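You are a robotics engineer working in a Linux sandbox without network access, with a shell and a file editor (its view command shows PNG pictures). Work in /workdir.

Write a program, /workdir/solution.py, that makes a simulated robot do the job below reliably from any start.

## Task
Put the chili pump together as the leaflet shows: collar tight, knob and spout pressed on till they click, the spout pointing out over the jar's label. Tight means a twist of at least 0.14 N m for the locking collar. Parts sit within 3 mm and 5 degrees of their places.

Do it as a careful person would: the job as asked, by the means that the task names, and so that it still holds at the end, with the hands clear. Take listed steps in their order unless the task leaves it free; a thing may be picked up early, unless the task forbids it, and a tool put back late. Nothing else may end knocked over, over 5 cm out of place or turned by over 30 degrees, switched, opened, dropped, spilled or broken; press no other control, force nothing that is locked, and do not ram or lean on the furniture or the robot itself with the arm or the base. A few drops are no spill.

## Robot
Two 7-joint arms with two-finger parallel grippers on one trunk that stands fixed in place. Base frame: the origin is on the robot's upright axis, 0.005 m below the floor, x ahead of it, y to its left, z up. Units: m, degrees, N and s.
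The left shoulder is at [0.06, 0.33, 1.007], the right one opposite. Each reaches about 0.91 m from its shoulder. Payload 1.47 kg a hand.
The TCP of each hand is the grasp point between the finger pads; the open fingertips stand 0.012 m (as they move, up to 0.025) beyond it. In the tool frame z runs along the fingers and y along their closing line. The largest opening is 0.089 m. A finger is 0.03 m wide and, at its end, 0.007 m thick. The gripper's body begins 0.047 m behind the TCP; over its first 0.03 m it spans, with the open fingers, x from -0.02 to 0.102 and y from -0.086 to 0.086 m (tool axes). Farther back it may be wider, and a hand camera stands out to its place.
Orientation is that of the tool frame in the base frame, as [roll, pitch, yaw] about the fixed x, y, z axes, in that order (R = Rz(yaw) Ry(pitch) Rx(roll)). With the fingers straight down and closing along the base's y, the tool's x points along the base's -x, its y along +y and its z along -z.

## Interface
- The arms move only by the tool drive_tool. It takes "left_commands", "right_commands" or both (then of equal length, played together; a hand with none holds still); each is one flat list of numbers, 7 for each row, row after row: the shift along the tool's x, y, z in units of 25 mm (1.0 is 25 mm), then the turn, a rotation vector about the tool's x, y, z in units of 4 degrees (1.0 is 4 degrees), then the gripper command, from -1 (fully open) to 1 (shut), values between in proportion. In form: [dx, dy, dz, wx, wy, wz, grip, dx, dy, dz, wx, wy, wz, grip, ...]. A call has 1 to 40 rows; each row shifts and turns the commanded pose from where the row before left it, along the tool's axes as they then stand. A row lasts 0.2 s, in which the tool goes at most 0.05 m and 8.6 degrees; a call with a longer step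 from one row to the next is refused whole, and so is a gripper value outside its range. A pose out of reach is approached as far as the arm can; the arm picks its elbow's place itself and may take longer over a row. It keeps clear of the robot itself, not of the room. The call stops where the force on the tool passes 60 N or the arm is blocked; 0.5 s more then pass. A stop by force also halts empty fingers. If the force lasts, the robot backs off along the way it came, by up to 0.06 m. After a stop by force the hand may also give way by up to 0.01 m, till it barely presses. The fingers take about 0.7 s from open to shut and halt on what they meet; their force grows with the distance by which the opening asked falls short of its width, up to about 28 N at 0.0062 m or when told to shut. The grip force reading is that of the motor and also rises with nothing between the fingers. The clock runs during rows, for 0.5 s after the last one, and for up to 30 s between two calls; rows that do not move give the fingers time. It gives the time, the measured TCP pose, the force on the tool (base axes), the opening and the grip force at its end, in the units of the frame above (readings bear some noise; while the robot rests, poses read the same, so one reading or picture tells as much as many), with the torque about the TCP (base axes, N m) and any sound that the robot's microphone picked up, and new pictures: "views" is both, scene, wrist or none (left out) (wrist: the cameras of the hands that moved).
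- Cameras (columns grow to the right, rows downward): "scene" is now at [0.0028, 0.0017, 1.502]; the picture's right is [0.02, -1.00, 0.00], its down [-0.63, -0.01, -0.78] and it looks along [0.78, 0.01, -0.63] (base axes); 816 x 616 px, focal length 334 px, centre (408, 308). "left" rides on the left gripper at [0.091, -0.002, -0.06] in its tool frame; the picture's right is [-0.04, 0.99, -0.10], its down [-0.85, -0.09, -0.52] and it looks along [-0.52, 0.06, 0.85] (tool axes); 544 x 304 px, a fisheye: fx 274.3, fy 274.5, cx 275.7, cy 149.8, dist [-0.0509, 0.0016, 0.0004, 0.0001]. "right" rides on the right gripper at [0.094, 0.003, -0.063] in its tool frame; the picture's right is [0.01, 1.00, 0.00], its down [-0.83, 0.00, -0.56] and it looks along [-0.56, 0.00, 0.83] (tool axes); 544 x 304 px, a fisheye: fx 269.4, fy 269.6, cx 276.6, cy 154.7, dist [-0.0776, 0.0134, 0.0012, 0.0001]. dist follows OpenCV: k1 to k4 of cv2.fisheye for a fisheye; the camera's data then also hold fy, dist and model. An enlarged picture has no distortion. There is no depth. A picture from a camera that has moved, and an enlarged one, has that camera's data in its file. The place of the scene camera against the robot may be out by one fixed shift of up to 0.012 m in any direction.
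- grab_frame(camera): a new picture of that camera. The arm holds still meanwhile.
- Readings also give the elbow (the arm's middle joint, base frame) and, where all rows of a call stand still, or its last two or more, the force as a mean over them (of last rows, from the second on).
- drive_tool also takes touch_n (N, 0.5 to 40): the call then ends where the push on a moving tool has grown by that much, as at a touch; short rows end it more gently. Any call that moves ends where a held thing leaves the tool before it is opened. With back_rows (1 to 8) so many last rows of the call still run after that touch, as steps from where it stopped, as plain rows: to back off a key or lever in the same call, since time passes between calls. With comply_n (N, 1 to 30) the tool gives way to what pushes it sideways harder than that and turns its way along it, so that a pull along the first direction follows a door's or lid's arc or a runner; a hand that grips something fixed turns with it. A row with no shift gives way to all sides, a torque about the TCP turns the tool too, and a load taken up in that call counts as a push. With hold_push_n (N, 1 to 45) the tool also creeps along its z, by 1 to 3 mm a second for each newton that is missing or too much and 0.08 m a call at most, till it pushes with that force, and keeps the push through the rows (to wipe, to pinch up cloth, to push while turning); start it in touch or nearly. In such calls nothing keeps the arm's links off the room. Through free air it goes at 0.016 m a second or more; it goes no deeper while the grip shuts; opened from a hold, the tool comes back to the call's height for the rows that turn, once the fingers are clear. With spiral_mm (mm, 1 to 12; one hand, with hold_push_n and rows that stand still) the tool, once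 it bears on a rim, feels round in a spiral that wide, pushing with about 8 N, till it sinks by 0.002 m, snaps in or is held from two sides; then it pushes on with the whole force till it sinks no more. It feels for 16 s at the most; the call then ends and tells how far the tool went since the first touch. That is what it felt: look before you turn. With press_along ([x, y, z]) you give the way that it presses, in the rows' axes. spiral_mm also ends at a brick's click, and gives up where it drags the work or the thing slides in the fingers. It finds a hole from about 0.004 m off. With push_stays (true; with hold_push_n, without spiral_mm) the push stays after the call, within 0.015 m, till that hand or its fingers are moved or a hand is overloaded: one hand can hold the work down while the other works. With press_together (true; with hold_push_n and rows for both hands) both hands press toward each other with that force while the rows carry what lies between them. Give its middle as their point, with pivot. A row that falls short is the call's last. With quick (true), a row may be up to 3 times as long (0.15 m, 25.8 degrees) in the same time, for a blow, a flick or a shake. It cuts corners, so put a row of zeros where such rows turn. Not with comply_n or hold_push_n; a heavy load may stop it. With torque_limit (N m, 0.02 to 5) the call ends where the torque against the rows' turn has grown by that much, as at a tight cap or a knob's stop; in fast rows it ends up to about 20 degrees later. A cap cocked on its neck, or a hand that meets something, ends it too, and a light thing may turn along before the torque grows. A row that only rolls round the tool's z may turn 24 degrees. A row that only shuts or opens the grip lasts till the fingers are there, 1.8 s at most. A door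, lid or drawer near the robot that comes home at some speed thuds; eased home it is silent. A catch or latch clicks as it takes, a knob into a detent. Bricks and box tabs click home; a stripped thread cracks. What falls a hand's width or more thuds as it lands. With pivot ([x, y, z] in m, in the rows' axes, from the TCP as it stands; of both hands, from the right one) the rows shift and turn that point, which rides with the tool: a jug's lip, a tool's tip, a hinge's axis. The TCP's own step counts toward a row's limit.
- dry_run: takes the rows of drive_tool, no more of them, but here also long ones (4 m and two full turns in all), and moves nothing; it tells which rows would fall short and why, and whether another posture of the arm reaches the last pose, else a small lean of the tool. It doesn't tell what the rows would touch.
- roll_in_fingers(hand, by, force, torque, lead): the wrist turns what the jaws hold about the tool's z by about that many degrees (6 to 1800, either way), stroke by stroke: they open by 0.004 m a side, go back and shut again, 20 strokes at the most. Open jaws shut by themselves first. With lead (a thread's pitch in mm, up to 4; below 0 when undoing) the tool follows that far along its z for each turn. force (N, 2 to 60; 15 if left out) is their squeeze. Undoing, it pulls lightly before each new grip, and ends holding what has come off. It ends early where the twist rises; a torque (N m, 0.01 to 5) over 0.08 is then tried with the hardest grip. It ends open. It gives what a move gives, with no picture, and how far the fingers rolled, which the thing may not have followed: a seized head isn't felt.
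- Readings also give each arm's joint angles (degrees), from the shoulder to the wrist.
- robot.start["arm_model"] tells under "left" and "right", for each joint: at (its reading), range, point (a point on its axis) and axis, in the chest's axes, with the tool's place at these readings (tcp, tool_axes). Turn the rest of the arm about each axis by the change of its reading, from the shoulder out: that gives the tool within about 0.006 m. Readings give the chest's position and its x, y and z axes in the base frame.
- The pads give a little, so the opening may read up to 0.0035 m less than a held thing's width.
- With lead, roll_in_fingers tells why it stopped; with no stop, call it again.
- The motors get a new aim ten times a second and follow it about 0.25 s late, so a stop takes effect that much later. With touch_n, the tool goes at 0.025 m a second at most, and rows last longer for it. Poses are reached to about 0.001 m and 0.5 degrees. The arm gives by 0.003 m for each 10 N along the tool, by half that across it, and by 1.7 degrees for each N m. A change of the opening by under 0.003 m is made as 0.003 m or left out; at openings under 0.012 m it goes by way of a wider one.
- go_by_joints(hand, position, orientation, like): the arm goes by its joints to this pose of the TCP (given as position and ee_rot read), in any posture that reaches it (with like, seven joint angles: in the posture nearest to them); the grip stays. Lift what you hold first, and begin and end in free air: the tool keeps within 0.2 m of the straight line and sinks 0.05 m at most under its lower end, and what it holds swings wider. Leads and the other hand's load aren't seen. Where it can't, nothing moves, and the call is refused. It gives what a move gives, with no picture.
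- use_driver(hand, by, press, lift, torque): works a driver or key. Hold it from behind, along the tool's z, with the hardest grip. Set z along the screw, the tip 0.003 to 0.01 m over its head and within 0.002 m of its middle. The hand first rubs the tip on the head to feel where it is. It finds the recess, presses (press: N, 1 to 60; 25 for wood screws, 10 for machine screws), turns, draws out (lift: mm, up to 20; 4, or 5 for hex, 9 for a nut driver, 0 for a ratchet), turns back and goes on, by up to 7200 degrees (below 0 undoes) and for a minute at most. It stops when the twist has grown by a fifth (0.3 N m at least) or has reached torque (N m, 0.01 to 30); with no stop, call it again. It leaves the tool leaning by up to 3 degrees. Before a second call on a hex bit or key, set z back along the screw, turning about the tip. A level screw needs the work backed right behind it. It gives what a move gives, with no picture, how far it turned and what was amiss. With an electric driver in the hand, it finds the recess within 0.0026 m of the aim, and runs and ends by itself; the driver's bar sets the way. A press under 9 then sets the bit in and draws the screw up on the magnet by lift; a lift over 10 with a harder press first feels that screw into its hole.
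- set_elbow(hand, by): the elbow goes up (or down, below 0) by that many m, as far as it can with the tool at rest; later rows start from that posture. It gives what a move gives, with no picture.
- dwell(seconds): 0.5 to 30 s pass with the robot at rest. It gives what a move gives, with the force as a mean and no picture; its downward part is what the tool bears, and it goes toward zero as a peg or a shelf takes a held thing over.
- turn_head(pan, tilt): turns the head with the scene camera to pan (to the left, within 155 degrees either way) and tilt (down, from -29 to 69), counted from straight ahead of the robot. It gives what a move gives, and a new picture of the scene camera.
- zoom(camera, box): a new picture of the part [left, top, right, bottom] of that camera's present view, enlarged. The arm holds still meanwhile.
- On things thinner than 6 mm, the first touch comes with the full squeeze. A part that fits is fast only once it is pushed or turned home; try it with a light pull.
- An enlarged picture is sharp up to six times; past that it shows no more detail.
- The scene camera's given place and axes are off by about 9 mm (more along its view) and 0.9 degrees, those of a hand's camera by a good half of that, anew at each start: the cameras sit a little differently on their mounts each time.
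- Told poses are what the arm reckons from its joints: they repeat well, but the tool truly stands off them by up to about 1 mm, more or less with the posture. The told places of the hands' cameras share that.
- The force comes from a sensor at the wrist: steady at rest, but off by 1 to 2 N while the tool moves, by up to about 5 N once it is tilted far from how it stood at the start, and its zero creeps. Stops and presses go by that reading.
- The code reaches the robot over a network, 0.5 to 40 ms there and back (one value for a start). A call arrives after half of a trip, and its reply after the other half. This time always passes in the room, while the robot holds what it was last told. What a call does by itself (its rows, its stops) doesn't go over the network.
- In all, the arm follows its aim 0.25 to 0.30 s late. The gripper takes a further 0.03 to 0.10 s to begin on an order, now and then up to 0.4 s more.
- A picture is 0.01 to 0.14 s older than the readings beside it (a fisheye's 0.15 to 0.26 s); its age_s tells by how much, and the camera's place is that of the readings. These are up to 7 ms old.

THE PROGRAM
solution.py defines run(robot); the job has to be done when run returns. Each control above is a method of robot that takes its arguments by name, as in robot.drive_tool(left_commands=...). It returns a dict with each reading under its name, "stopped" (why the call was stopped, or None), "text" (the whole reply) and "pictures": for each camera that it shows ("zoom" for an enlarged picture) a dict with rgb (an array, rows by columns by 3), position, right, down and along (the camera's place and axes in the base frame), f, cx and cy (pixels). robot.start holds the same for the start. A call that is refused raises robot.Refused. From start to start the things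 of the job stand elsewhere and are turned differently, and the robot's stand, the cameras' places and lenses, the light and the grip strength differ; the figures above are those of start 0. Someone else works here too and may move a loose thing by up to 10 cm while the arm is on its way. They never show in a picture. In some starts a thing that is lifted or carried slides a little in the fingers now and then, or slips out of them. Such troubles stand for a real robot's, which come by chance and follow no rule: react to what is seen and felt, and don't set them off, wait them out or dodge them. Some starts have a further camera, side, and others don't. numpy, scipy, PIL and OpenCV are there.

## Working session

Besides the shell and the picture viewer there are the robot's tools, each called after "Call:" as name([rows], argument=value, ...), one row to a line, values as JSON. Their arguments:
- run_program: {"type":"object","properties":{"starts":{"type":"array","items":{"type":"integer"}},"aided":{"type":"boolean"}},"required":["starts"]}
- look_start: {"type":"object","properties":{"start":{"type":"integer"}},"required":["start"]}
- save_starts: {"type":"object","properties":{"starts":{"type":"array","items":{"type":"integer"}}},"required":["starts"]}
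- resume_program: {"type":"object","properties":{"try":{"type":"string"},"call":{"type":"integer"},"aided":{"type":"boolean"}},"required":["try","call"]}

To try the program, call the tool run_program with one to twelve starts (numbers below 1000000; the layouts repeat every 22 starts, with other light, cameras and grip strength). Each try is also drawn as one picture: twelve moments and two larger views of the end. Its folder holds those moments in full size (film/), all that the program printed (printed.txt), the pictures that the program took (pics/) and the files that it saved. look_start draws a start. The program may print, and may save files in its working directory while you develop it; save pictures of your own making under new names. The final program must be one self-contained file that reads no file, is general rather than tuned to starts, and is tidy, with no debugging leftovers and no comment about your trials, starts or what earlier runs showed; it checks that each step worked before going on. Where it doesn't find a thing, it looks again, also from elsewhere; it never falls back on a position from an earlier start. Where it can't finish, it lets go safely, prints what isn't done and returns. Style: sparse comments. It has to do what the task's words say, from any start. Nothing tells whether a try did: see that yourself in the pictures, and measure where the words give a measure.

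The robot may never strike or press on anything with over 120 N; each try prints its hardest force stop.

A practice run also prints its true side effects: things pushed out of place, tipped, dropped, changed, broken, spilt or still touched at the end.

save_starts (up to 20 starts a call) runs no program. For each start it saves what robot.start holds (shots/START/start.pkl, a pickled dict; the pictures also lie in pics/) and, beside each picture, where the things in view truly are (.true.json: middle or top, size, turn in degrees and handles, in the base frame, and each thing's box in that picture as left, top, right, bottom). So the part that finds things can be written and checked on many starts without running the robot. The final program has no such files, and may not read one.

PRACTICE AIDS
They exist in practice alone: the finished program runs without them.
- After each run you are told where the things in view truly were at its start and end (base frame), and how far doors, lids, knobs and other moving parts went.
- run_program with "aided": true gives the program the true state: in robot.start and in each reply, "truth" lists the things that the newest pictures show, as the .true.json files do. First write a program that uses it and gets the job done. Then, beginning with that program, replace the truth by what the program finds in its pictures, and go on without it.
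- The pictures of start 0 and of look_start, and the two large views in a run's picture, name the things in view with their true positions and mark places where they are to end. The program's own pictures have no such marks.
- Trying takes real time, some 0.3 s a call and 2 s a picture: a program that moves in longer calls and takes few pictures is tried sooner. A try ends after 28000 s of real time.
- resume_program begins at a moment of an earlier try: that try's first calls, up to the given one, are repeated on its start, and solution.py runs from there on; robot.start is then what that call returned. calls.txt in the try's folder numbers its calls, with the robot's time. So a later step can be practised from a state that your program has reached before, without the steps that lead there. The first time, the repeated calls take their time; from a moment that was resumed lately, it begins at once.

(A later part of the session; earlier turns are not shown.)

```bash
cd /workdir; cat src/a_geom* src/b_shapes*
```

```text
"""Assembles the chili pump: body, plunger, collar, knob and spout, in the leaflet's order.

Parts are found by matching their outlines in the pictures, and every move is checked
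against a model of the arms and of what was seen. Units: metres, degrees, newtons.
"""
import contextlib
import copy
import functools
import itertools
import re

import cv2
import numpy as np
from scipy.linalg import block_diag
from scipy.spatial import ConvexHull
from scipy.spatial.transform import Rotation

UP = np.array([0.0, 0.0, 1.0])


# ---------------------------------------------------------------- poses

def pose(rot=None, at=(0, 0, 0)):
    T = np.eye(4)
    T[:3, 3] = at
    if rot is not None:
        T[:3, :3] = rot
    return T


def shift(x=0.0, y=0.0, z=0.0):
    return pose(at=(x, y, z))


def turn(axis, degrees):
    c, s = np.cos(np.radians(degrees)), np.sin(np.radians(degrees))
    i, j = {'x': (1, 2), 'y': (2, 0), 'z': (0, 1)}[axis]
    T = np.eye(4)
    T[i, i], T[i, j], T[j, i], T[j, j] = c, -s, s, c
    return T


def spins(degrees):
    return np.array([turn('z', a) for a in degrees])


def inv(T):
    return np.linalg.inv(T)


def apply(T, points):
    """The points as placed by one pose, or by each of many."""
    return np.asarray(points) @ np.swapaxes(T[..., :3, :3], -1, -2) + (T[:3, 3] if T.ndim == 2 else T[..., None, :3, 3])


def norm(v):
    return np.sqrt(np.sum(np.square(v), axis=-1))


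def unit(v):
    return np.asarray(v) / (norm(v)[..., None] + 1e-12)


def wrap(degrees):
    return (degrees + 180) % 360 - 180


def heading(v):
    return np.degrees(np.arctan2(v[1], v[0]))


def angle(a, b):
    return np.degrees(np.arccos(np.clip(np.sum(unit(a) * unit(b), axis=-1), -1, 1)))


def rotation(vector):
    return Rotation.from_rotvec(vector).as_matrix()


def rotvec(R):
    return Rotation.from_matrix(R).as_rotvec()


def swing(a, b):
    """The shortest rotation vector that takes direction a to direction b."""
    return unit(np.cross(a, b)) * np.radians(angle(a, b))


def nudged(T, step):
    return pose(rotation(step[3:]) @ T[:3, :3], T[:3, 3] + step[:3])


def offset(T, origin):
    return np.r_[T[:3, 3] - origin[:3, 3], rotvec(T[:3, :3] @ origin[:3, :3].T)]


def levelled(T):
    return pose(rotation(swing(T[:3, 2], UP)) @ T[:3, :3], T[:3, 3])


# ---------------------------------------------------------------- shapes

class Shape:
    """Boxes and cylinders, with sample points of the edges that a camera can see on them."""

    def __init__(self, spacing):
        self.spacing = spacing
        self.frames = np.zeros((0, 4, 4))
        self.halves = np.zeros((0, 3))
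        self.round = np.zeros(0, bool)
        self.edges = np.zeros((0, 7))  # point, direction, signed radius of a limb about it

    def solid(self, T, half, is_round=False):
        self.frames = np.concatenate([self.frames, [inv(T)]])
        self.halves = np.vstack([self.halves, half])
        self.round = np.append(self.round, is_round)
        return self

    def line(self, a, b, radius=0.0):
        a, b = np.array(a, float), np.array(b, float)
        n = max(1, round(norm(b - a) / self.spacing))
        rows = [[*(a + (b - a) * (i + 0.5) / n), *unit(b - a), radius] for i in range(n)]
        self.edges = np.vstack([self.edges, rows])
        return self

    def ring(self, radius, z, x=0.0, y=0.0):
        turns = np.linspace(0, 2 * np.pi, max(12, round(2 * np.pi * radius / self.spacing)), endpoint=False)
        rows = [[x + radius * c, y + radius * s, z, -s, c, 0, 0] for c, s in zip(np.cos(turns), np.sin(turns))]
        self.edges = np.vstack([self.edges, rows])
        return self

    def rectangle(self, half_x, half_y, z, y=0.0, corner=0.003):
        for s in (-1, 1):
            self.line((s * half_x, y - half_y + corner, z), (s * half_x, y + half_y - corner, z))
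            self.line((corner - half_x, y + s * half_y, z), (half_x - corner, y + s * half_y, z))
        return self

    def block(self, xs, ys, zs):
        ends = np.array([xs, ys, zs], float)
        return self.solid(shift(*ends.mean(1)), np.ptp(ends, axis=1) / 2)

    def rod(self, a, b, radius, outline=True):
        a, b = np.array(a, float), np.array(b, float)
        self.solid(pose(rotation(swing(UP, b - a)), (a + b) / 2), [radius, radius, norm(b - a) / 2], True)
        return self.line(a, b, radius).line(a, b, -radius) if outline else self

    def drum(self, radius, low, high, x=0.0, y=0.0):
        return self.rod((x, y, low), (x, y, high), radius).ring(radius, low, x, y).ring(radius, high, x, y)

    def joined(self, other, T):
        both = copy.copy(self)
        both.frames = np.concatenate([self.frames, other.frames @ inv(T)])
        both.halves, both.round = np.vstack([self.halves, other.halves]), np.append(self.round, other.round)
        edges = np.c_[apply(T, other.edges[:, :3]), other.edges[:, 3:6] @ T[:3, :3].T, other.edges[:, 6]]
        both.edges = np.vstack([self.edges, edges])
        return both

    def trimmed(self, share):
        """Rounded edges make a thing look a little smaller than it is."""
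        middle, places = self.middle, inv(self.frames)
        for points in (self.edges[:, :3], places[:, :3, 3]):
            points += share * (middle - points)
        self.edges[:, 6] *= 1 - share
        self.frames, self.halves = inv(places), self.halves * (1 - share)
        return self

    def local(self, points):
        return points @ self.frames[:, :3, :3].transpose(0, 2, 1) + self.frames[:, None, :3, 3]

    def distance(self, points):
        """Signed distance of points, given in the shape's frame."""
        p = np.abs(self.local(points))
        p[self.round, :, 0] = np.hypot(p[self.round, :, 0], p[self.round, :, 1])
        p[self.round, :, 1] = -1
        p -= self.halves[:, None]
        return (norm(np.maximum(p, 0)) + np.minimum(p.max(-1), 0)).min(0)

    def hides(self, points, eye, grow):
        p = self.local(points)
        d = self.local(eye[None]) - p
        d[np.abs(d) < 1e-9] = 1e-9
        half = np.maximum(self.halves + grow, 1e-4)[:, None]
        near, far = (-np.sign(d) * half - p) / d, (np.sign(d) * half - p) / d
        flat_p, flat_d = p[self.round, :, :2], d[self.round, :, :2]
        a, b = (flat_d ** 2).sum(-1), (flat_p * flat_d).sum(-1)
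        root = np.sqrt(np.maximum(b * b - a * ((flat_p ** 2).sum(-1) - half[self.round, :, 0] ** 2), 0))
        near[self.round, :, :2] = ((-b - root) / a)[..., None]
        far[self.round, :, :2] = ((-b + root) / a)[..., None]
        return (np.minimum(far.min(-1), 1) > np.maximum(near.max(-1), 0)).any(0)

    def outline(self, eye):
        """Edge points as seen from the eye; those of round limbs move to the silhouette."""
        points, along, radius = self.edges[:, :3], self.edges[:, 3:6], self.edges[:, 6:]
        toward = eye - points
        toward -= along * (toward * along).sum(1, keepdims=True)
        sine = np.minimum(np.abs(radius) / (norm(toward)[:, None] + 1e-9), 1)
        toward = unit(toward)
        return points + np.abs(radius) * sine * toward + radius * np.sqrt(1 - sine ** 2) * np.cross(along, toward)

    def skin(self, spacing):
        """Points all over the surface."""
        found = []
        for frame, half, is_round in zip(self.frames, self.halves, self.round):
            xs, ys, zs = (np.linspace(-h, h, int(np.ceil(2 * h / spacing)) + 1) for h in half)
            if is_round:
                turns = np.linspace(0, 2 * np.pi, max(8, int(2 * np.pi * half[0] / spacing)), endpoint=False)
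                p = [(half[0] * np.cos(a), half[0] * np.sin(a), z) for a in turns for z in zs]
                p = np.array(p + [(0, 0, -half[2]), (0, 0, half[2])])
            else:
                p = np.array(list(itertools.product(xs, ys, zs)))
                p = p[(np.abs(p) > half - 1e-9).any(1)]
            found.append(apply(inv(frame), p))
        found = np.vstack(found)
        return found[self.distance(found) > -0.001]

    def hull(self):
        return self.skin(1)

    def middle(self):
        return (self.hull.min(0) + self.hull.max(0)) / 2

    def radius(self):
        return norm(self.hull - self.middle).max()

    def points(self):
        return self.skin(0.003 + self.radius / 8)


class Thing:
    """A shape at a pose, with how far that pose may be off: along, then in degrees about, the axes of a hinge."""

    def __init__(self, name, shape, T, doubt=(0.01, 0.01, 0.01, 10, 10, 10)):
        self.name, self.shape, self.pose, self.doubt = name, shape, T, doubt
        self.hinge = None

    @property
    def at(self):
        return self.pose[:3, 3]

    @property
    def middle(self):
        return self.point(self.shape.middle)

    def point(self, local):
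        return apply(self.pose, local)

    def stiffness(self):
        hinge = shift(*self.at) if self.hinge is None else self.hinge
        axes = np.kron(np.eye(2), hinge[:3, :3])
        axes[3:, :3] = np.cross(hinge[:3, 3] - self.at, hinge[:3, :3].T).T
        axes /= np.r_[self.doubt[:3], np.radians(self.doubt[3:])] + 1e-6
        return axes @ axes.T

    def distance(self, points):
        return self.shape.distance(apply(inv(self.pose), points))

    def hides(self, points, eye, grow):
        back = inv(self.pose)
        hidden = norm(np.cross(unit(points - eye), self.middle - eye)) < 1.1 * self.shape.radius
        if hidden.any():
            hidden[hidden] = self.shape.hides(apply(back, points[hidden]), apply(back, eye), grow)
        return hidden


# Each part's frame has z up as assembled. The label, the nipple and the spout lie toward -y.
JAR_HEIGHT = 0.125
LIP, PLATE_UNDER, PLATE_TOP, BARREL_TOP = 0.103, 0.109, 0.112, 0.162
BARREL_Y, NIPPLE_Y = 0.025, -0.035
NIPPLE_FOOT, NIPPLE_TOP = 0.117, 0.130
BOARD_HALF, BOARD_TOP = (0.125, 0.09), 0.010
BOARD_PEGS = ((0.0175, 0.028, 0.020, 0.045), (0.0058, 0.026, 0.095, 0.050), (0.005, 0.034, 0.095, -0.015))
ORDER = ('body', 'plunger', 'collar', 'knob', 'spout')
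ROUND = ('plunger', 'collar', 'knob')
ON_ITS_SIDE = [turn('y', 99), turn('y', -99)]  # how the spout lies
# The body's place is given against the jar, the others' against the body.
SEATS = {'body': shift(z=JAR_HEIGHT - PLATE_UNDER), 'plunger': shift(0, BARREL_Y, 0.113),
         'collar': shift(0, BARREL_Y, 0.149), 'knob': shift(0, BARREL_Y, 0.200), 'spout': shift(0, NIPPLE_Y, NIPPLE_FOOT)}
# How far above its place a part begins to enter.
ENTRY = {'body': PLATE_UNDER, 'plunger': 0.050, 'collar': 0.063, 'knob': 0.012, 'spout': 0.013}
SPOUT_PATH = np.array([(0, y, z) for y, z in [
    (0, 24), (0, 44.3), (-1.1, 49.3), (-4.1, 53.3), (-8.5, 55.8), (-13.5, 56.2),
    (-53.4, 51.1), (-57.1, 50), (-60.1, 47.9), (-62.4, 45), (-63.7, 41.5), (-66, 30)]]) / 1000


def jar_shape():
    shape = Shape(0.003).block((-0.048, 0.048), (-0.068, 0.068), (0, 0.003))
    shape.rectangle(0.0498, 0.0698, 0.1245, corner=0.006).rectangle(0.0479, 0.0679, 0.1245, corner=0.006)
    shape.rectangle(0.05, 0.07, 0.0005, corner=0.006)
    for s in (-1, 1):
        shape.block((s * 0.0498, s * 0.0479), (-0.067, 0.067), (0, 0.1245))
        shape.block((-0.047, 0.047), (s * 0.0698, s * 0.0679), (0, 0.1245))
        for t in (-1, 1):
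            shape.rod((s * 0.045, t * 0.065, 0.003), (s * 0.045, t * 0.065, 0.122), 0.005)
    return shape.trimmed(0.007)


def body_shape():
    shape = Shape(0.004).block((-0.0277, 0.0277), (-0.0517, 0.0477), (0, 0.0137))
    shape.rectangle(0.0277, 0.0497, 0.0005, -0.002).rectangle(0.0277, 0.0497, 0.0137, -0.002)
    shape.rod((0, BARREL_Y, 0.014), (0, BARREL_Y, LIP), 0.016).rod((0, NIPPLE_Y, 0.014), (0, NIPPLE_Y, LIP), 0.007)
    shape.block((-0.046, 0.046), (-0.066, 0.066), (LIP, PLATE_UNDER))
    shape.block((-0.0517, 0.0517), (-0.0717, 0.0717), (PLATE_UNDER + 0.0003, PLATE_TOP - 0.0003))
    shape.rectangle(0.0517, 0.0717, PLATE_UNDER + 0.0003).rectangle(0.0517, 0.0717, PLATE_TOP - 0.0003)
    shape.spacing = 0.002
    shape.drum(0.016, PLATE_TOP, BARREL_TOP, 0, BARREL_Y).ring(0.0128, BARREL_TOP, 0, BARREL_Y)
    shape.spacing = 0.0015
    shape.drum(0.011, PLATE_TOP, NIPPLE_FOOT, 0, NIPPLE_Y)
    shape.rod((0, NIPPLE_Y, NIPPLE_FOOT), (0, NIPPLE_Y, NIPPLE_TOP - 0.001), 0.006)
    return shape.ring(0.006, NIPPLE_FOOT, 0, NIPPLE_Y).ring(0.0057, NIPPLE_TOP, 0, NIPPLE_Y).trimmed(0.003)


def plunger_shape():
    shape = Shape(0.002).drum(0.012, 0.0005, 0.010).drum(0.012, 0.042, 0.045)
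    shape.rod((0, 0, 0.010), (0, 0, 0.042), 0.0085, False)
    return shape.rod((0, 0, 0.045), (0, 0, 0.099), 0.004).ring(0.0036, 0.0996)


def collar_shape():
    return Shape(0.002).drum(0.022, 0, 0.019).ring(0.0046, 0.019).ring(0.017, 0)


def knob_shape():
    return Shape(0.002).drum(0.018, 0, 0.0175).rod((0, 0, 0.0175), (0, 0, 0.022), 0.011, False).ring(0.005, 0)


def spout_shape():
    shape = Shape(0.002).drum(0.011, 0, 0.020).ring(0.0077, 0).rod((0, 0, 0.02), (0, 0, 0.024), 0.006, False)
    for a, b in zip(SPOUT_PATH, SPOUT_PATH[1:]):
        shape.rod(a, b, 0.00495)
    return shape


def board_shape():
    shape = Shape(0.006).block((-0.1245, 0.1245), (-0.0895, 0.0895), (0, BOARD_TOP - 0.0003))
    shape.rectangle(0.1245, 0.0895, BOARD_TOP - 0.001, corner=0.006).rectangle(0.1245, 0.0895, 0, corner=0.006)
    shape.spacing = 0.003
    for radius, top, x, y in BOARD_PEGS:
        shape.drum(radius, BOARD_TOP, top, x, y)
    return shape.trimmed(0.007)


def leaflet_shape():
    shape = Shape(0.008).block((-0.21, 0.21), (0.002, 0.19), (0, 0.002))
    sheet = shift(z=0.002) @ turn('x', 60)
    shape.solid(sheet @ shift(0, 0.151, -0.002), (0.21, 0.151, 0.002))
    for x, top in ((-0.21, 0.302), (-0.105, 0.27), (0, 0.27), (0.105, 0.27), (0.21, 0.302)):
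        shape.line(*apply(sheet, [(x, 0, 0), (x, top, 0)]))
    for y in (0, 0.302):
        shape.line(*apply(sheet, [(-0.21, y, 0), (0.21, y, 0)]))
    return shape.line((0.21, 0, 0.002), (0.21, 0.19, 0.002)).line((-0.21, 0.19, 0.002), (0.21, 0.19, 0.002))


def fingertip(width):
    """How far the fingertips stand beyond the TCP: they swing on links as they close."""
    return np.sqrt(0.055 ** 2 - (width / 2 - 0.009) ** 2) - 0.030


def finger_outline(width):
    shape, tip = Shape(0.0011), fingertip(width)
    for s in (-1, 1):
        pad, plate, back = s * width / 2, s * (width / 2 + 0.00691), s * (width / 2 + 0.01391)
        shape.block((-0.014, 0.015), (pad + s * 0.0003, plate), (tip - 0.044, tip - 0.0015))
        shape.line((-0.01434, pad, tip - 0.036), (-0.01434, pad, tip - 0.006))
        shape.line((-0.011, pad, tip - 0.00036), (0.011, pad, tip - 0.00036))
        shape.line((0.01607, plate, tip - 0.014), (0.01607, plate, tip - 0.004))
        shape.line((0.015, pad + s * 0.0025, tip - 0.0003), (0.015, pad + s * 0.006, tip - 0.0003))
        shape.line((0.008, back, tip - 0.028), (0.008, back, tip - 0.012))
        shape.line((0.007, pad + s * 0.010, tip - 0.0092), (0.007, pad + s * 0.0135, tip - 0.0092))
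    return shape


SHAPES = {'jar': jar_shape(), 'body': body_shape(), 'plunger': plunger_shape(), 'collar': collar_shape(),
          'knob': knob_shape(), 'spout': spout_shape(), 'board': board_shape(), 'leaflet': leaflet_shape()}
SHAPES['pump'] = SHAPES['jar'].joined(SHAPES['body'], SEATS['body'])
```

```bash
cd /workdir; cat src/j_job*
```

```text
# ---------------------------------------------------------------- the job

TIGHT = 0.24  # N m, safely over what is asked
PITCH = 0.002
# A part that comes to rest higher than this above its place bears on a rim.
CAUGHT = {'body': 0.0025, 'plunger': 0.0492, 'collar': 0.008, 'knob': 0.007, 'spout': 0.007}


class Load:
    def __init__(self, arm, name, grasp, width):
        self.arm, self.name, self.grasp, self.width = arm, name, grasp, width


class Job:
    def __init__(self, robot):
        self.rig, self.world = Rig(robot), World()
        self.eyes, self.planner = Eyes(self.rig, self.world), Planner(self.world, self.rig.arms)
        self.load = None
        self.parked, self.homes = set(self.rig.arms), {}
        self.tight = False

    # ------------------------------------------------------------ getting about

    def travel(self, arm, goal, may_go_back=True):
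        rig, load = self.rig, self.load
        other = next(other for other in rig.arms if other is not arm)
        self.park(other)
        self.parked.discard(arm)
        things = [*self.world.besides(load and load.name), rig.links(other),
                  Thing('gripper', rig.gripper(other).shape, rig.tool(other))]
        points = rig.gripper(arm).points
        if load:
            points = np.vstack([points, apply(inv(load.grasp), SHAPES[load.name].points)])
        upright = load.grasp if load and load.name == 'body' else DOWN
        try:
            postures, tools = self.planner.way(arm, rig.angles(arm), rig.tool(arm), goal, points, things, upright, bool(load))
        except NoWay:
            if load or not may_go_back or arm not in self.homes:
                raise
            rig.pass_through(arm, self.planner.way_back(arm, rig.angles(arm), self.homes[arm], points, things))
            return self.travel(arm, goal, False)
        rig.pass_through(arm, postures)
        time = np.linspace(0, 1, len(tools) // 3 + 2)
        stopped = rig.drive(arm, tools[np.round((len(tools) - 1) * time ** 2 * (3 - 2 * time)).astype(int)])
        self.feel_load()
        if stopped:
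            raise Trouble(stopped)
        if norm(rig.tool(arm)[:3, 3] - goal[:3, 3]) > 0.002:
            rig.move(arm, goal)

    def park(self, *arms):
        for arm in arms:
            if arm not in self.parked and not (self.load and self.load.arm is arm):
                self.travel(arm, arm.rest)
                self.rig.grip(arm, OPEN)
                self.parked.add(arm)
                self.homes[arm] = self.rig.angles(arm)

    def watch(self, point):
        """Lets both hands rest with their cameras facing a point."""
        for arm in self.rig.arms:
            inward, tools = -np.sign(arm.shoulder[1]) * np.array([0, 0.04, 0.08]), []
            for y, lean in itertools.product(inward, range(0, 31, 5)):
                place = arm.shoulder + REST + (0, y, 0)
                tools += list(shift(*place) @ turn('z', heading(point - place)) @ turn('y', -lean) @ DOWN @ spins(range(0, 360, 5)))
            tools = np.array(tools)
            cameras, (_, wrists, *_, rolls) = tools @ self.rig.mounts[arm.name], arm.posture(tools)
            cost = (arm.strain(tools) + (angle(cameras[:, :3, 2], point - cameras[:, :3, 3]) / 12) ** 2
                    + 10 * (rolls * arm.posture(arm.rest)[5] < 0) + 20 * np.abs(tools[:, 1, 3] - arm.shoulder[1])
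                    + 200 * np.maximum(ARM_RADIUS + 0.035 - inside(self.world.walls, wrists), 0))
            arm.rest = tools[cost.argmin()]
            self.parked.discard(arm)
            self.park(arm)

    def prepare(self):
        rig, eyes = self.rig, self.eyes
        for arm in rig.arms:
            self.parked.discard(arm)
            self.park(arm)
            if not eyes.calibrate_hand(arm):
                rig.move(arm, arm.rest @ turn('y', 20))
                eyes.calibrate_hand(arm)
                rig.move(arm, arm.rest)
        for y in (0, 0.3, -0.3):
            rig.turn_head(np.mean([arm.shoulder for arm in rig.arms], axis=0) + (0.6, y, -0.2))
            if eyes.find_board():
                middle = self.world.things['board'].at * [1, 0.5, 1] + 0.08 * UP
                rig.turn_head(middle * [1, 0, 1])
                eyes.find_table()
                self.watch(middle)
                if eyes.match_cameras():
                    return
        raise Trouble('the parts board was not found')

    # ------------------------------------------------------------ keeping track of things

    def peek(self, point, along=-UP):
        """Lets a free hand's camera look at a point, about along that direction."""
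        options = []
        for arm in self.rig.arms if not self.load else ():
            toward = turn('z', heading(point - arm.shoulder))
            for lean, spin in itertools.product((0, 20, 40), spins(range(-135, 136, 45))):
                turned = toward @ turn('y', -lean) @ DOWN @ spin
                camera = turned @ self.rig.mounts[arm.name]
                tool = shift(*point - camera[:3, 3] - 0.42 * camera[:3, 2]) @ turned
                options.append((arm.strain(tool) + angle(camera[:3, 2], along) / 10, arm, tool))
        for cost, arm, tool in sorted(options, key=lambda option: option[0])[:3]:
            if np.isfinite(cost):
                with contextlib.suppress(Trouble):
                    return self.travel(arm, tool)

    def searches(self, name, hint):
        """Ever wider searches: near the hint, on top of the jar, all over the table, and from above."""
        world, seek = self.world, self.eyes.seek
        hint, board = np.r_[hint[:2], world.level], world.things.get('board')
        yield from (seek(name, hint, 0.17 + 2 * SHAPES[name].radius, usual) for usual in (True, False))
        if 'jar' in world.things:
            top = world.things['jar'].point((0, 0, JAR_HEIGHT + 0.003))
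            yield from (seek(name, top, 0.12, usual, top[2] - 0.02 * (name == 'body')) for usual in (False, True))
        for place, usual in itertools.product(((0.05, -0.4, 0), (0.05, 0.45, 0), (0.35, 0, 0)), (True, False)):
            yield seek(name, (board.at if board else hint) + place, 0.25, usual)
        for thing in (world.things[other] for other in ('jar', 'board') if other in world.things):
            behind = thing.at + 0.08 * unit(thing.at * [1, 1, 0])
            self.peek(behind)
            yield from (seek(name, behind, 0.2, usual) for usual in (True, False))

    def discover(self, name, hint, patience=None):
        best = (0, None)
        for guess in itertools.islice(self.searches(name, hint), patience):
            best = max(best, guess, key=lambda guess: guess[0])
            if best[0] > SURE:
                break
        return best[1] if best[0] > LIKELY else None

    def find(self, name):
        """Makes sure of where a loose thing is now."""
        world = self.world
        for _ in range(2):
            if name in ORDER[1:] and name in world.things and world.misfit(name)[0] < 0.01:
                self.eyes.gauge(name)
            if self.eyes.confirm(name):
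                return
            self.park(*self.rig.arms)
        thing = self.discover(name, (world.things.pop(name, None) or world.things['board']).middle)
        if not thing:
            raise Trouble(f'the {name} was not found')
        world.things[name] = thing

    def find_jar(self):
        self.find('jar')
        jar = self.world.things['jar']
        along = jar.pose[:3, 1] * np.sign(jar.pose[:3, 1] @ jar.at)
        for side in (1, -1, 0):
            if self.eyes.read_label():
                return
            self.peek(jar.middle, side * along - UP)
        del self.world.things['jar']
        raise Trouble('the label was not seen')

    def find_pump(self):
        """Makes sure of where the jar is, with the parts that are in it."""
        world, eyes = self.world, self.eyes
        if not eyes.confirm('body' if world.fitted else 'jar'):
            self.park(*self.rig.arms)
            if not world.fitted:
                self.find_jar()
            elif not eyes.confirm('body'):
                last = {part: world.things.pop(part) for part in ('jar', *world.fitted)}
                pump = self.discover('pump', last['jar'].at)
                world.things.update(last)
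                if not pump:
                    raise Trouble('the jar was not found')
                world.things['body'] = make('body', pump.pose @ SEATS['body'])
        world.reseat()

    # ------------------------------------------------------------ holding

    def feel_load(self):
        load = self.load
        if load:
            self.world.things[load.name] = make(load.name, self.rig.tool(load.arm) @ inv(load.grasp))
            if self.rig.width(load.arm) < min(load.width - 0.005, 0.012):
                self.load = None
                raise Trouble(f'the {load.name} is not in the fingers')

    def held(self):
        """The held part, free to have slid, swung and rolled between the pads."""
        self.feel_load()
        part, pads = self.world.things[self.load.name], self.rig.pads(self.load.arm)
        x, _, z = part.pose[:3, 2] @ pads[:3, :3]
        part.doubt, part.hinge = (0.006, 0.0003, 0.006, 0.7, 5, 4), pads @ turn('y', heading((z, x)))
        return part

    def look_at_load(self):
        load, part = self.load, self.held()
        tool, views, best = self.rig.tool(load.arm), self.eyes.close_views(part), (0, None)
        swings = [part.hinge @ turn('y', swung) @ inv(part.hinge) for swung in sorted(range(-90, 91, 10), key=abs)]
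        for change in swings + [shift(z=-slid) for slid in np.arange(0.008, 0.6 * part.shape.radius, 0.008)]:
            guess = copy.copy(part)
            guess.pose = change @ part.pose
            score = trial(guess, views, self.world.besides(), (0.012, 0.006, 0.003, 0.0015, 0.0008)[part.name != 'body':])
            best = max(best, (score, guess), key=lambda guess: guess[0])
            if score > SURE:
                break
        if best[0] > LIKELY:
            load.grasp = inv(best[1].pose) @ tool
        self.feel_load()

    def close_on(self, arm, tool, width):
        if self.rig.creep(arm, tool, 5) > 0.0035:
            self.withdraw(arm, width)
            raise Trouble('the fingers met something on their way')
        self.rig.grip(arm, 0)
        if not -0.0045 < self.rig.width(arm) - width < 0.0025:
            self.withdraw(arm, width)
            raise Trouble('the grip is not as wide as the part')

    def withdraw(self, arm, width):
        """Opens the hand and draws it back till nothing is left between the fingers."""
        rig, world = self.rig, self.world
        rig.grip(arm, max(width, rig.width(arm) - 0.008) + SPARE)
        self.load, tool = None, rig.tool(arm)
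        for distance in STANDOFF + np.array([0, 0.015, 0.03]):
            if world.clearance(apply(backed(tool, distance), gripper(0).points), world.besides()).min() > 0.012:
                break
        rig.drive(arm, straight(tool, backed(tool, distance), 0.012))

    def approach(self, arm, tool, width):
        self.rig.grip(arm, width + SPARE)
        self.travel(arm, backed(tool))

    def take(self, name):
        world, rig, planner = self.world, self.rig, self.planner
        for _ in range(4):
            choice, planned = planner.pick(name), world.things[name].pose
            arm, tool, width = choice.arm, choice.tools[0], choice.width
            grasp = inv(planned) @ tool
            planner.tried.append(tool)
            self.approach(arm, tool, width)
            for thing in world.besides(name, 'leaflet', *world.fitted):
                if thing.distance(tool[None, :3, 3])[0] < 0.06:
                    self.eyes.confirm(thing.name)
            self.find(name)
            world.rest_on_table(name)
            seen = world.things[name].pose
            if gap(name, planned, seen) < 0.01 and np.isfinite(planner.tightness(name, seen @ grasp, width, choice.slack + 0.15)):
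                if norm(offset(rig.tool(arm), backed(tool))) > 0.05:  # the hand has made way for a look
                    self.approach(arm, tool, width)
                rig.move(arm, backed(seen @ grasp, 0.035))
                self.close_on(arm, seen @ grasp, width)
                self.load = Load(arm, name, grasp, width)
                return
        raise Trouble(f'the {name} cannot be gripped')

    def lift(self):
        load, part = self.load, self.held()
        if load.name != 'body' or not self.world.entered('body'):
            self.rig.drive(load.arm, straight(self.rig.tool(load.arm), lifted(part) @ load.grasp, 0.008, 3))
        self.look_at_load()

    def set_down(self, tool):
        """Sets the held part on the table, unless it has shifted in the fingers on the way."""
        load = self.load
        self.travel(load.arm, shift(z=LIFT) @ tool)
        expected = self.world.things[load.name].pose
        self.look_at_load()
        if gap(load.name, expected, self.world.things[load.name].pose) > 0.01:
            return False
        self.rig.creep(load.arm, shift(z=-0.015) @ tool, 4)
        return True

    def align(self, height):
        """Brings the held part over its place, judging both in the same pictures; gives the tool pose at that place."""
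        world, rig, load = self.world, self.rig, self.load
        for _ in range(3):
            part = self.held()
            views = self.eyes.compare(part, ENTRY[load.name])
            if not views:
                return None
            if agreement(part, views, world.besides()) > LIKELY:
                load.grasp = inv(part.pose) @ rig.tool(load.arm)
            else:
                self.look_at_load()
            home = world.seat(load.name) @ load.grasp
            hover = shift(z=height) @ home
            if load.name in ('collar', 'knob'):
                rod = world.things['plunger']
                rod.doubt = (0.0003, 0.0003, 0.002, 0.7, 0.7, 0)
                trial(rod, views, world.besides(), (0.002, 0.001, 0.0005))
                hover = shift(*(rod.point(0.1 * UP) - world.seat('knob')[:3, 3])[:2]) @ hover
            error = offset(hover, rig.tool(load.arm))
            if norm(error[:2]) > 0.0004 or np.degrees(norm(error[3:])) > 0.6:
                rig.drive(load.arm, straight(rig.tool(load.arm), hover))
            if norm(error[:2]) < 0.0015 and np.degrees(norm(error[3:])) < 2:
                return home

    def sink(self, home):
        """Lowers the held part into its place, feeling for the way in where it bears on a rim."""
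        rig, arm, name = self.rig, self.load.arm, self.load.name
        unloaded = rig.reading(arm, 'force')
        for attempt in range(3):
            if attempt:
                rig.push(arm, 8, spiral_mm=3)
                home = shift(*(rig.tool(arm) - home)[:2, 3]) @ home
            rig.creep(arm, shift(z=-0.009) @ home, 3.5, 0.002)
            self.feel_load()
            if (rig.tool(arm) - home)[2, 3] > CAUGHT[name]:
                self.look_at_load()
                slid = (self.world.seat(name) @ self.load.grasp - home)[2, 3]
                home = shift(z=slid * (slid > 0.004)) @ home
            high = (rig.tool(arm) - home)[2, 3]
            if high < -0.006:
                break
            if high < CAUGHT[name]:
                if name in ('plunger', 'spout'):
                    self.bear(arm, name, home, unloaded, 29)  # the pads slide at about this force
                return True
        return False

    def bear(self, arm, name, home, unloaded, most=45):
        """Pushes a part down, ever harder, till it is home. The arm is kept in line as it bends; a part that sticks is rocked."""
        rig, seat, force, stalls, bent = self.rig, self.world.seat(name), 13, 0, np.zeros(6)
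        phases = np.linspace(0, 4 * np.pi, 11)
        rocking = np.diff(np.c_[np.cos(phases), np.sin(phases), 0 * phases] * np.sin(phases / 4)[:, None], axis=0)
        axes, pivot = np.kron(np.eye(2), home[:3, :3]), (inv(home) @ seat)[:3, 3].tolist()
        while stalls < 3 and (name == 'plunger' or not rig.clicked):
            tool = rig.tool(arm)
            if (tool - home)[2, 3] < (0.0015 if name == 'plunger' else -0.006):
                break
            mend = 0.7 * offset(seat, tool @ inv(home) @ seat) * [1, 1, 0, 1, 1, 1]
            mend[:2] += np.clip(0.0003 * (rig.reading(arm, 'force') - unloaded)[:2], -0.002, 0.002)
            steps = np.c_[0 * rocking - 0.0005 * stalls * UP, np.radians(0.7 * stalls + (name == 'plunger')) * rocking]
            if rig.push(arm, force, (steps + mend / len(steps)) @ axes, pivot=pivot):
                return
            sunk, bent = (tool - rig.tool(arm))[2, 3], bent + mend
            stalls += force == most and sunk < 0.001
            force = min(force + 8 * int(sunk < 0.005), most)
        rig.push(arm, max(1, unloaded[2] + 1), np.outer((0.35, 0.3, 0.2, 0.1, 0.05, 0), -bent) @ axes, pivot=pivot)

    def deliver(self):
        world, rig, load = self.world, self.rig, self.load
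        for attempt in range(5):
            if attempt:
                self.find_pump()
            tool, on_pump = self.planner.place(load)
            if not on_pump:
                if self.set_down(tool):
                    return
                continue
            load.grasp, rise = inv(world.seat(load.name)) @ tool, world.rise(load.name)
            if load.name == 'spout' and not attempt:
                with contextlib.suppress(NoWay):
                    self.travel(load.arm, shift(z=0.12) @ tool)  # for a look before going down beside the knob
                continue
            if not world.entered(load.name):
                self.travel(load.arm, shift(z=rise) @ tool)
            home = self.align(rise)
            if home is not None and load.name == 'body' and rig.creep(load.arm, shift(z=0.016) @ home, 5) < 0.004:
                home = self.align(0.014)
            if home is not None:
                if self.sink(home):
                    return
                rig.creep(load.arm, shift(z=0.012) @ rig.tool(load.arm), 5)
                self.feel_load()
        raise Trouble(f'the {load.name} does not go into its place')

    # ------------------------------------------------------------ making fast

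    def stroke(self, name, sweeps):
        """The best grasp for turning a part by one of the sweeps, and that sweep."""
        starts, grasps, choices = twins(name, self.world.things[name].pose), grasps_of(name), {}
        for arm, (sweep, extra) in itertools.product(self.rig.arms, sweeps.items()):
            stages = [self.planner.options(arm, name, starts @ spin, grasps, 0, extra)
                      for spin in spins(np.linspace(0, sweep, int(abs(sweep)) // 30 + 2))]
            stages[0].cost = np.mean([stage.cost for stage in stages], axis=0)
            choices[self.planner.choose(arm, name, stages[0])] = sweep
        best = best_of(choices, f'no hand can turn the {name}')
        return best.arm, inv(self.world.things[name].pose) @ best.tools[0], best.width, choices[best]

    def tighten(self):
        """Screws the collar down, then nips it up. Bearing on it keeps the jar from turning along."""
        world, rig = self.world, self.rig
        high, snug, self.tight = world.misfit('collar')[1], False, False
        collar = world.things['collar'] = make('collar', shift(z=high) @ world.seat('collar'))
        arm, grasp, width, sweep = self.stroke('collar', {-165: 0, -105: 0.4, -60: 1, -30: 3})
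        self.approach(arm, collar.pose @ grasp, width)
        for _ in range(int(2000 / -sweep)):
            if self.tight or not self.eyes.confirm('body'):
                break
            collar.pose = pose(collar.pose[:3, :3], world.seat('collar')[:3, 3] + high * UP)
            unloaded, zero = rig.reading(arm, 'force'), rig.torque(arm, collar.at)
            self.close_on(arm, collar.pose @ grasp, width)
            if snug:
                for _ in range(14):
                    rig.twist(arm, collar.at, -2, 16)
                    if rig.torque(arm, collar.at) - zero > TIGHT:
                        self.tight = True
                        break
                snug = False
            else:
                snug = rig.twist(arm, collar.at, sweep, 10, torque_limit=0.12)
                high = max(high + sweep / 360 * PITCH, 0)
            rig.push(arm, max(1, unloaded[2] + 1))
            rig.grip(arm, width + SPARE)
            rig.twist(arm, collar.at, wrap(heading((collar.pose @ grasp @ inv(rig.tool(arm)))[:3, 0])))
        self.withdraw(arm, width)

    def press(self, name):
        """Presses a part home with the shut fingertips."""
        world, rig, planner = self.world, self.rig, self.planner
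        crown = shift(*{'plunger': (0, 0, 0.1), 'knob': (0, 0, 0.023), 'spout': (0, -0.011, 0.061)}[name])
        pokes = Grasps([(spin @ turn('y', tilt) @ DOWN @ shift(z=-fingertip(0)), -SPARE, abs(tilt) / 15)
                        for tilt in range(-28, 29, 7) for spin in spins(range(0, 360, 30))])
        top = pose(at=(world.things[name].pose @ crown)[:3, 3])
        best = best_of([planner.choose(arm, name, planner.options(arm, name, top[None], pokes, 0.025)) for arm in rig.arms],
                       f'no hand can press the {name}')
        arm, poke = best.arm, inv(top) @ best.tools[0]
        rig.clicked = False
        rig.grip(arm, 0)
        self.travel(arm, shift(z=0.025) @ top @ poke)
        part = world.things[name]
        if self.eyes.compare(part, crown[2, 3]):
            top, unloaded = (part.pose @ crown)[:3, 3], rig.reading(arm, 'force')
            rig.move(arm, shift(*top + 0.008 * UP) @ poke)
            rig.creep(arm, shift(*top - 0.01 * UP) @ poke, 4)
            self.bear(arm, name, shift(*(world.seat(name) @ crown)[:3, 3] - top) @ rig.tool(arm), unloaded)
            rig.drive(arm, straight(rig.tool(arm), shift(z=0.04) @ rig.tool(arm), 0.008))

    # ------------------------------------------------------------ the steps

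    def advance(self, name):
        """Does the next thing that a part needs; tells whether it needs nothing more."""
        world = self.world
        self.find_pump()
        self.find(name)
        if world.entered(name):
            self.eyes.compare(world.things[name], SHAPES[name].middle[2])
        sideways, high, tilt, yaw = world.misfit(name)
        fast = {'collar': self.tight, 'knob': self.rig.clicked, 'spout': self.rig.clicked}.get(name, True)
        askew = {'body': max(sideways, high) > 0.003 or max(tilt, abs(yaw)) > 3, 'spout': not fast and abs(yaw) > 3}
        if not world.entered(name) or askew.get(name):
            self.rig.clicked = False
            self.take(name)
            self.lift()
            self.deliver()
            self.feel_load()
            self.withdraw(self.load.arm, self.load.width)
        elif name == 'body' or fast and high < 0.002:
            return True
        elif name == 'collar':
            self.tighten()
        else:
            self.press(name)
        return False

    def let_go(self):
        """Puts down whatever is held, on a free spot if there is a way to one."""
        with contextlib.suppress(Trouble):
            if self.load and not self.world.entered(self.load.name):
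                self.set_down(self.planner.lay_aside(self.load))
        if self.load:
            arm, width = self.load.arm, self.load.width
            self.rig.creep(arm, shift(z=self.world.level - self.rig.tool(arm)[2, 3]) @ self.rig.tool(arm), 4)
            with contextlib.suppress(Trouble):
                self.feel_load()
            self.withdraw(arm, width)

    def install(self, name):
        reason = f'the {name} does not go home'
        self.planner.tried.clear()
        for _ in range(14):
            try:
                if self.advance(name):
                    return self.world.fitted.append(name)
            except Trouble as trouble:
                reason = trouble
                self.let_go()
        raise Trouble(reason)

    def survey(self):
        world = self.world
        for name in ('body', 'jar', 'leaflet', *ORDER[1:]):
            thing = self.discover(name, world.things['board'].at, 2)
            if thing:
                world.things[name] = thing
            if thing and name == 'jar':
                self.watch((thing.middle + world.things['board'].middle) / 2 + 0.04 * UP)
                self.eyes.match_cameras()
        self.find_jar()

    def inspect(self):
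        """With the hands clear, strikes off the parts that are seen not to sit as they should."""
        world, wrong = self.world, []
        self.park(*self.rig.arms)
        self.find_pump()
        for name in ORDER[2:]:
            part = make(name, world.seat(name))
            views = self.eyes.compare(part, part.shape.middle[2])
            world.things[name] = part
            sideways, high, _, yaw = np.abs(world.misfit(name))
            if not views or agreement(part, views, world.besides()) < LIKELY or max(sideways, high) > 0.003 or yaw > 5:
                wrong.append(name)
        world.fitted = [name for name in world.fitted if name not in wrong]

    def assemble(self):
        self.prepare()
        self.survey()
        for name in ORDER:
            self.install(name)
        self.inspect()


def run(robot):
    job = Job(robot)
    try:
        job.assemble()
    except Trouble as trouble:
        print(f'Stopped: {trouble}.')
    with contextlib.suppress(Trouble):
        job.park(*job.rig.arms)
    missing = [name for name in ORDER if name not in job.world.fitted]
    print('Not done: ' + ', '.join(missing) + '.' if missing else 'The pump is put together.')
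```

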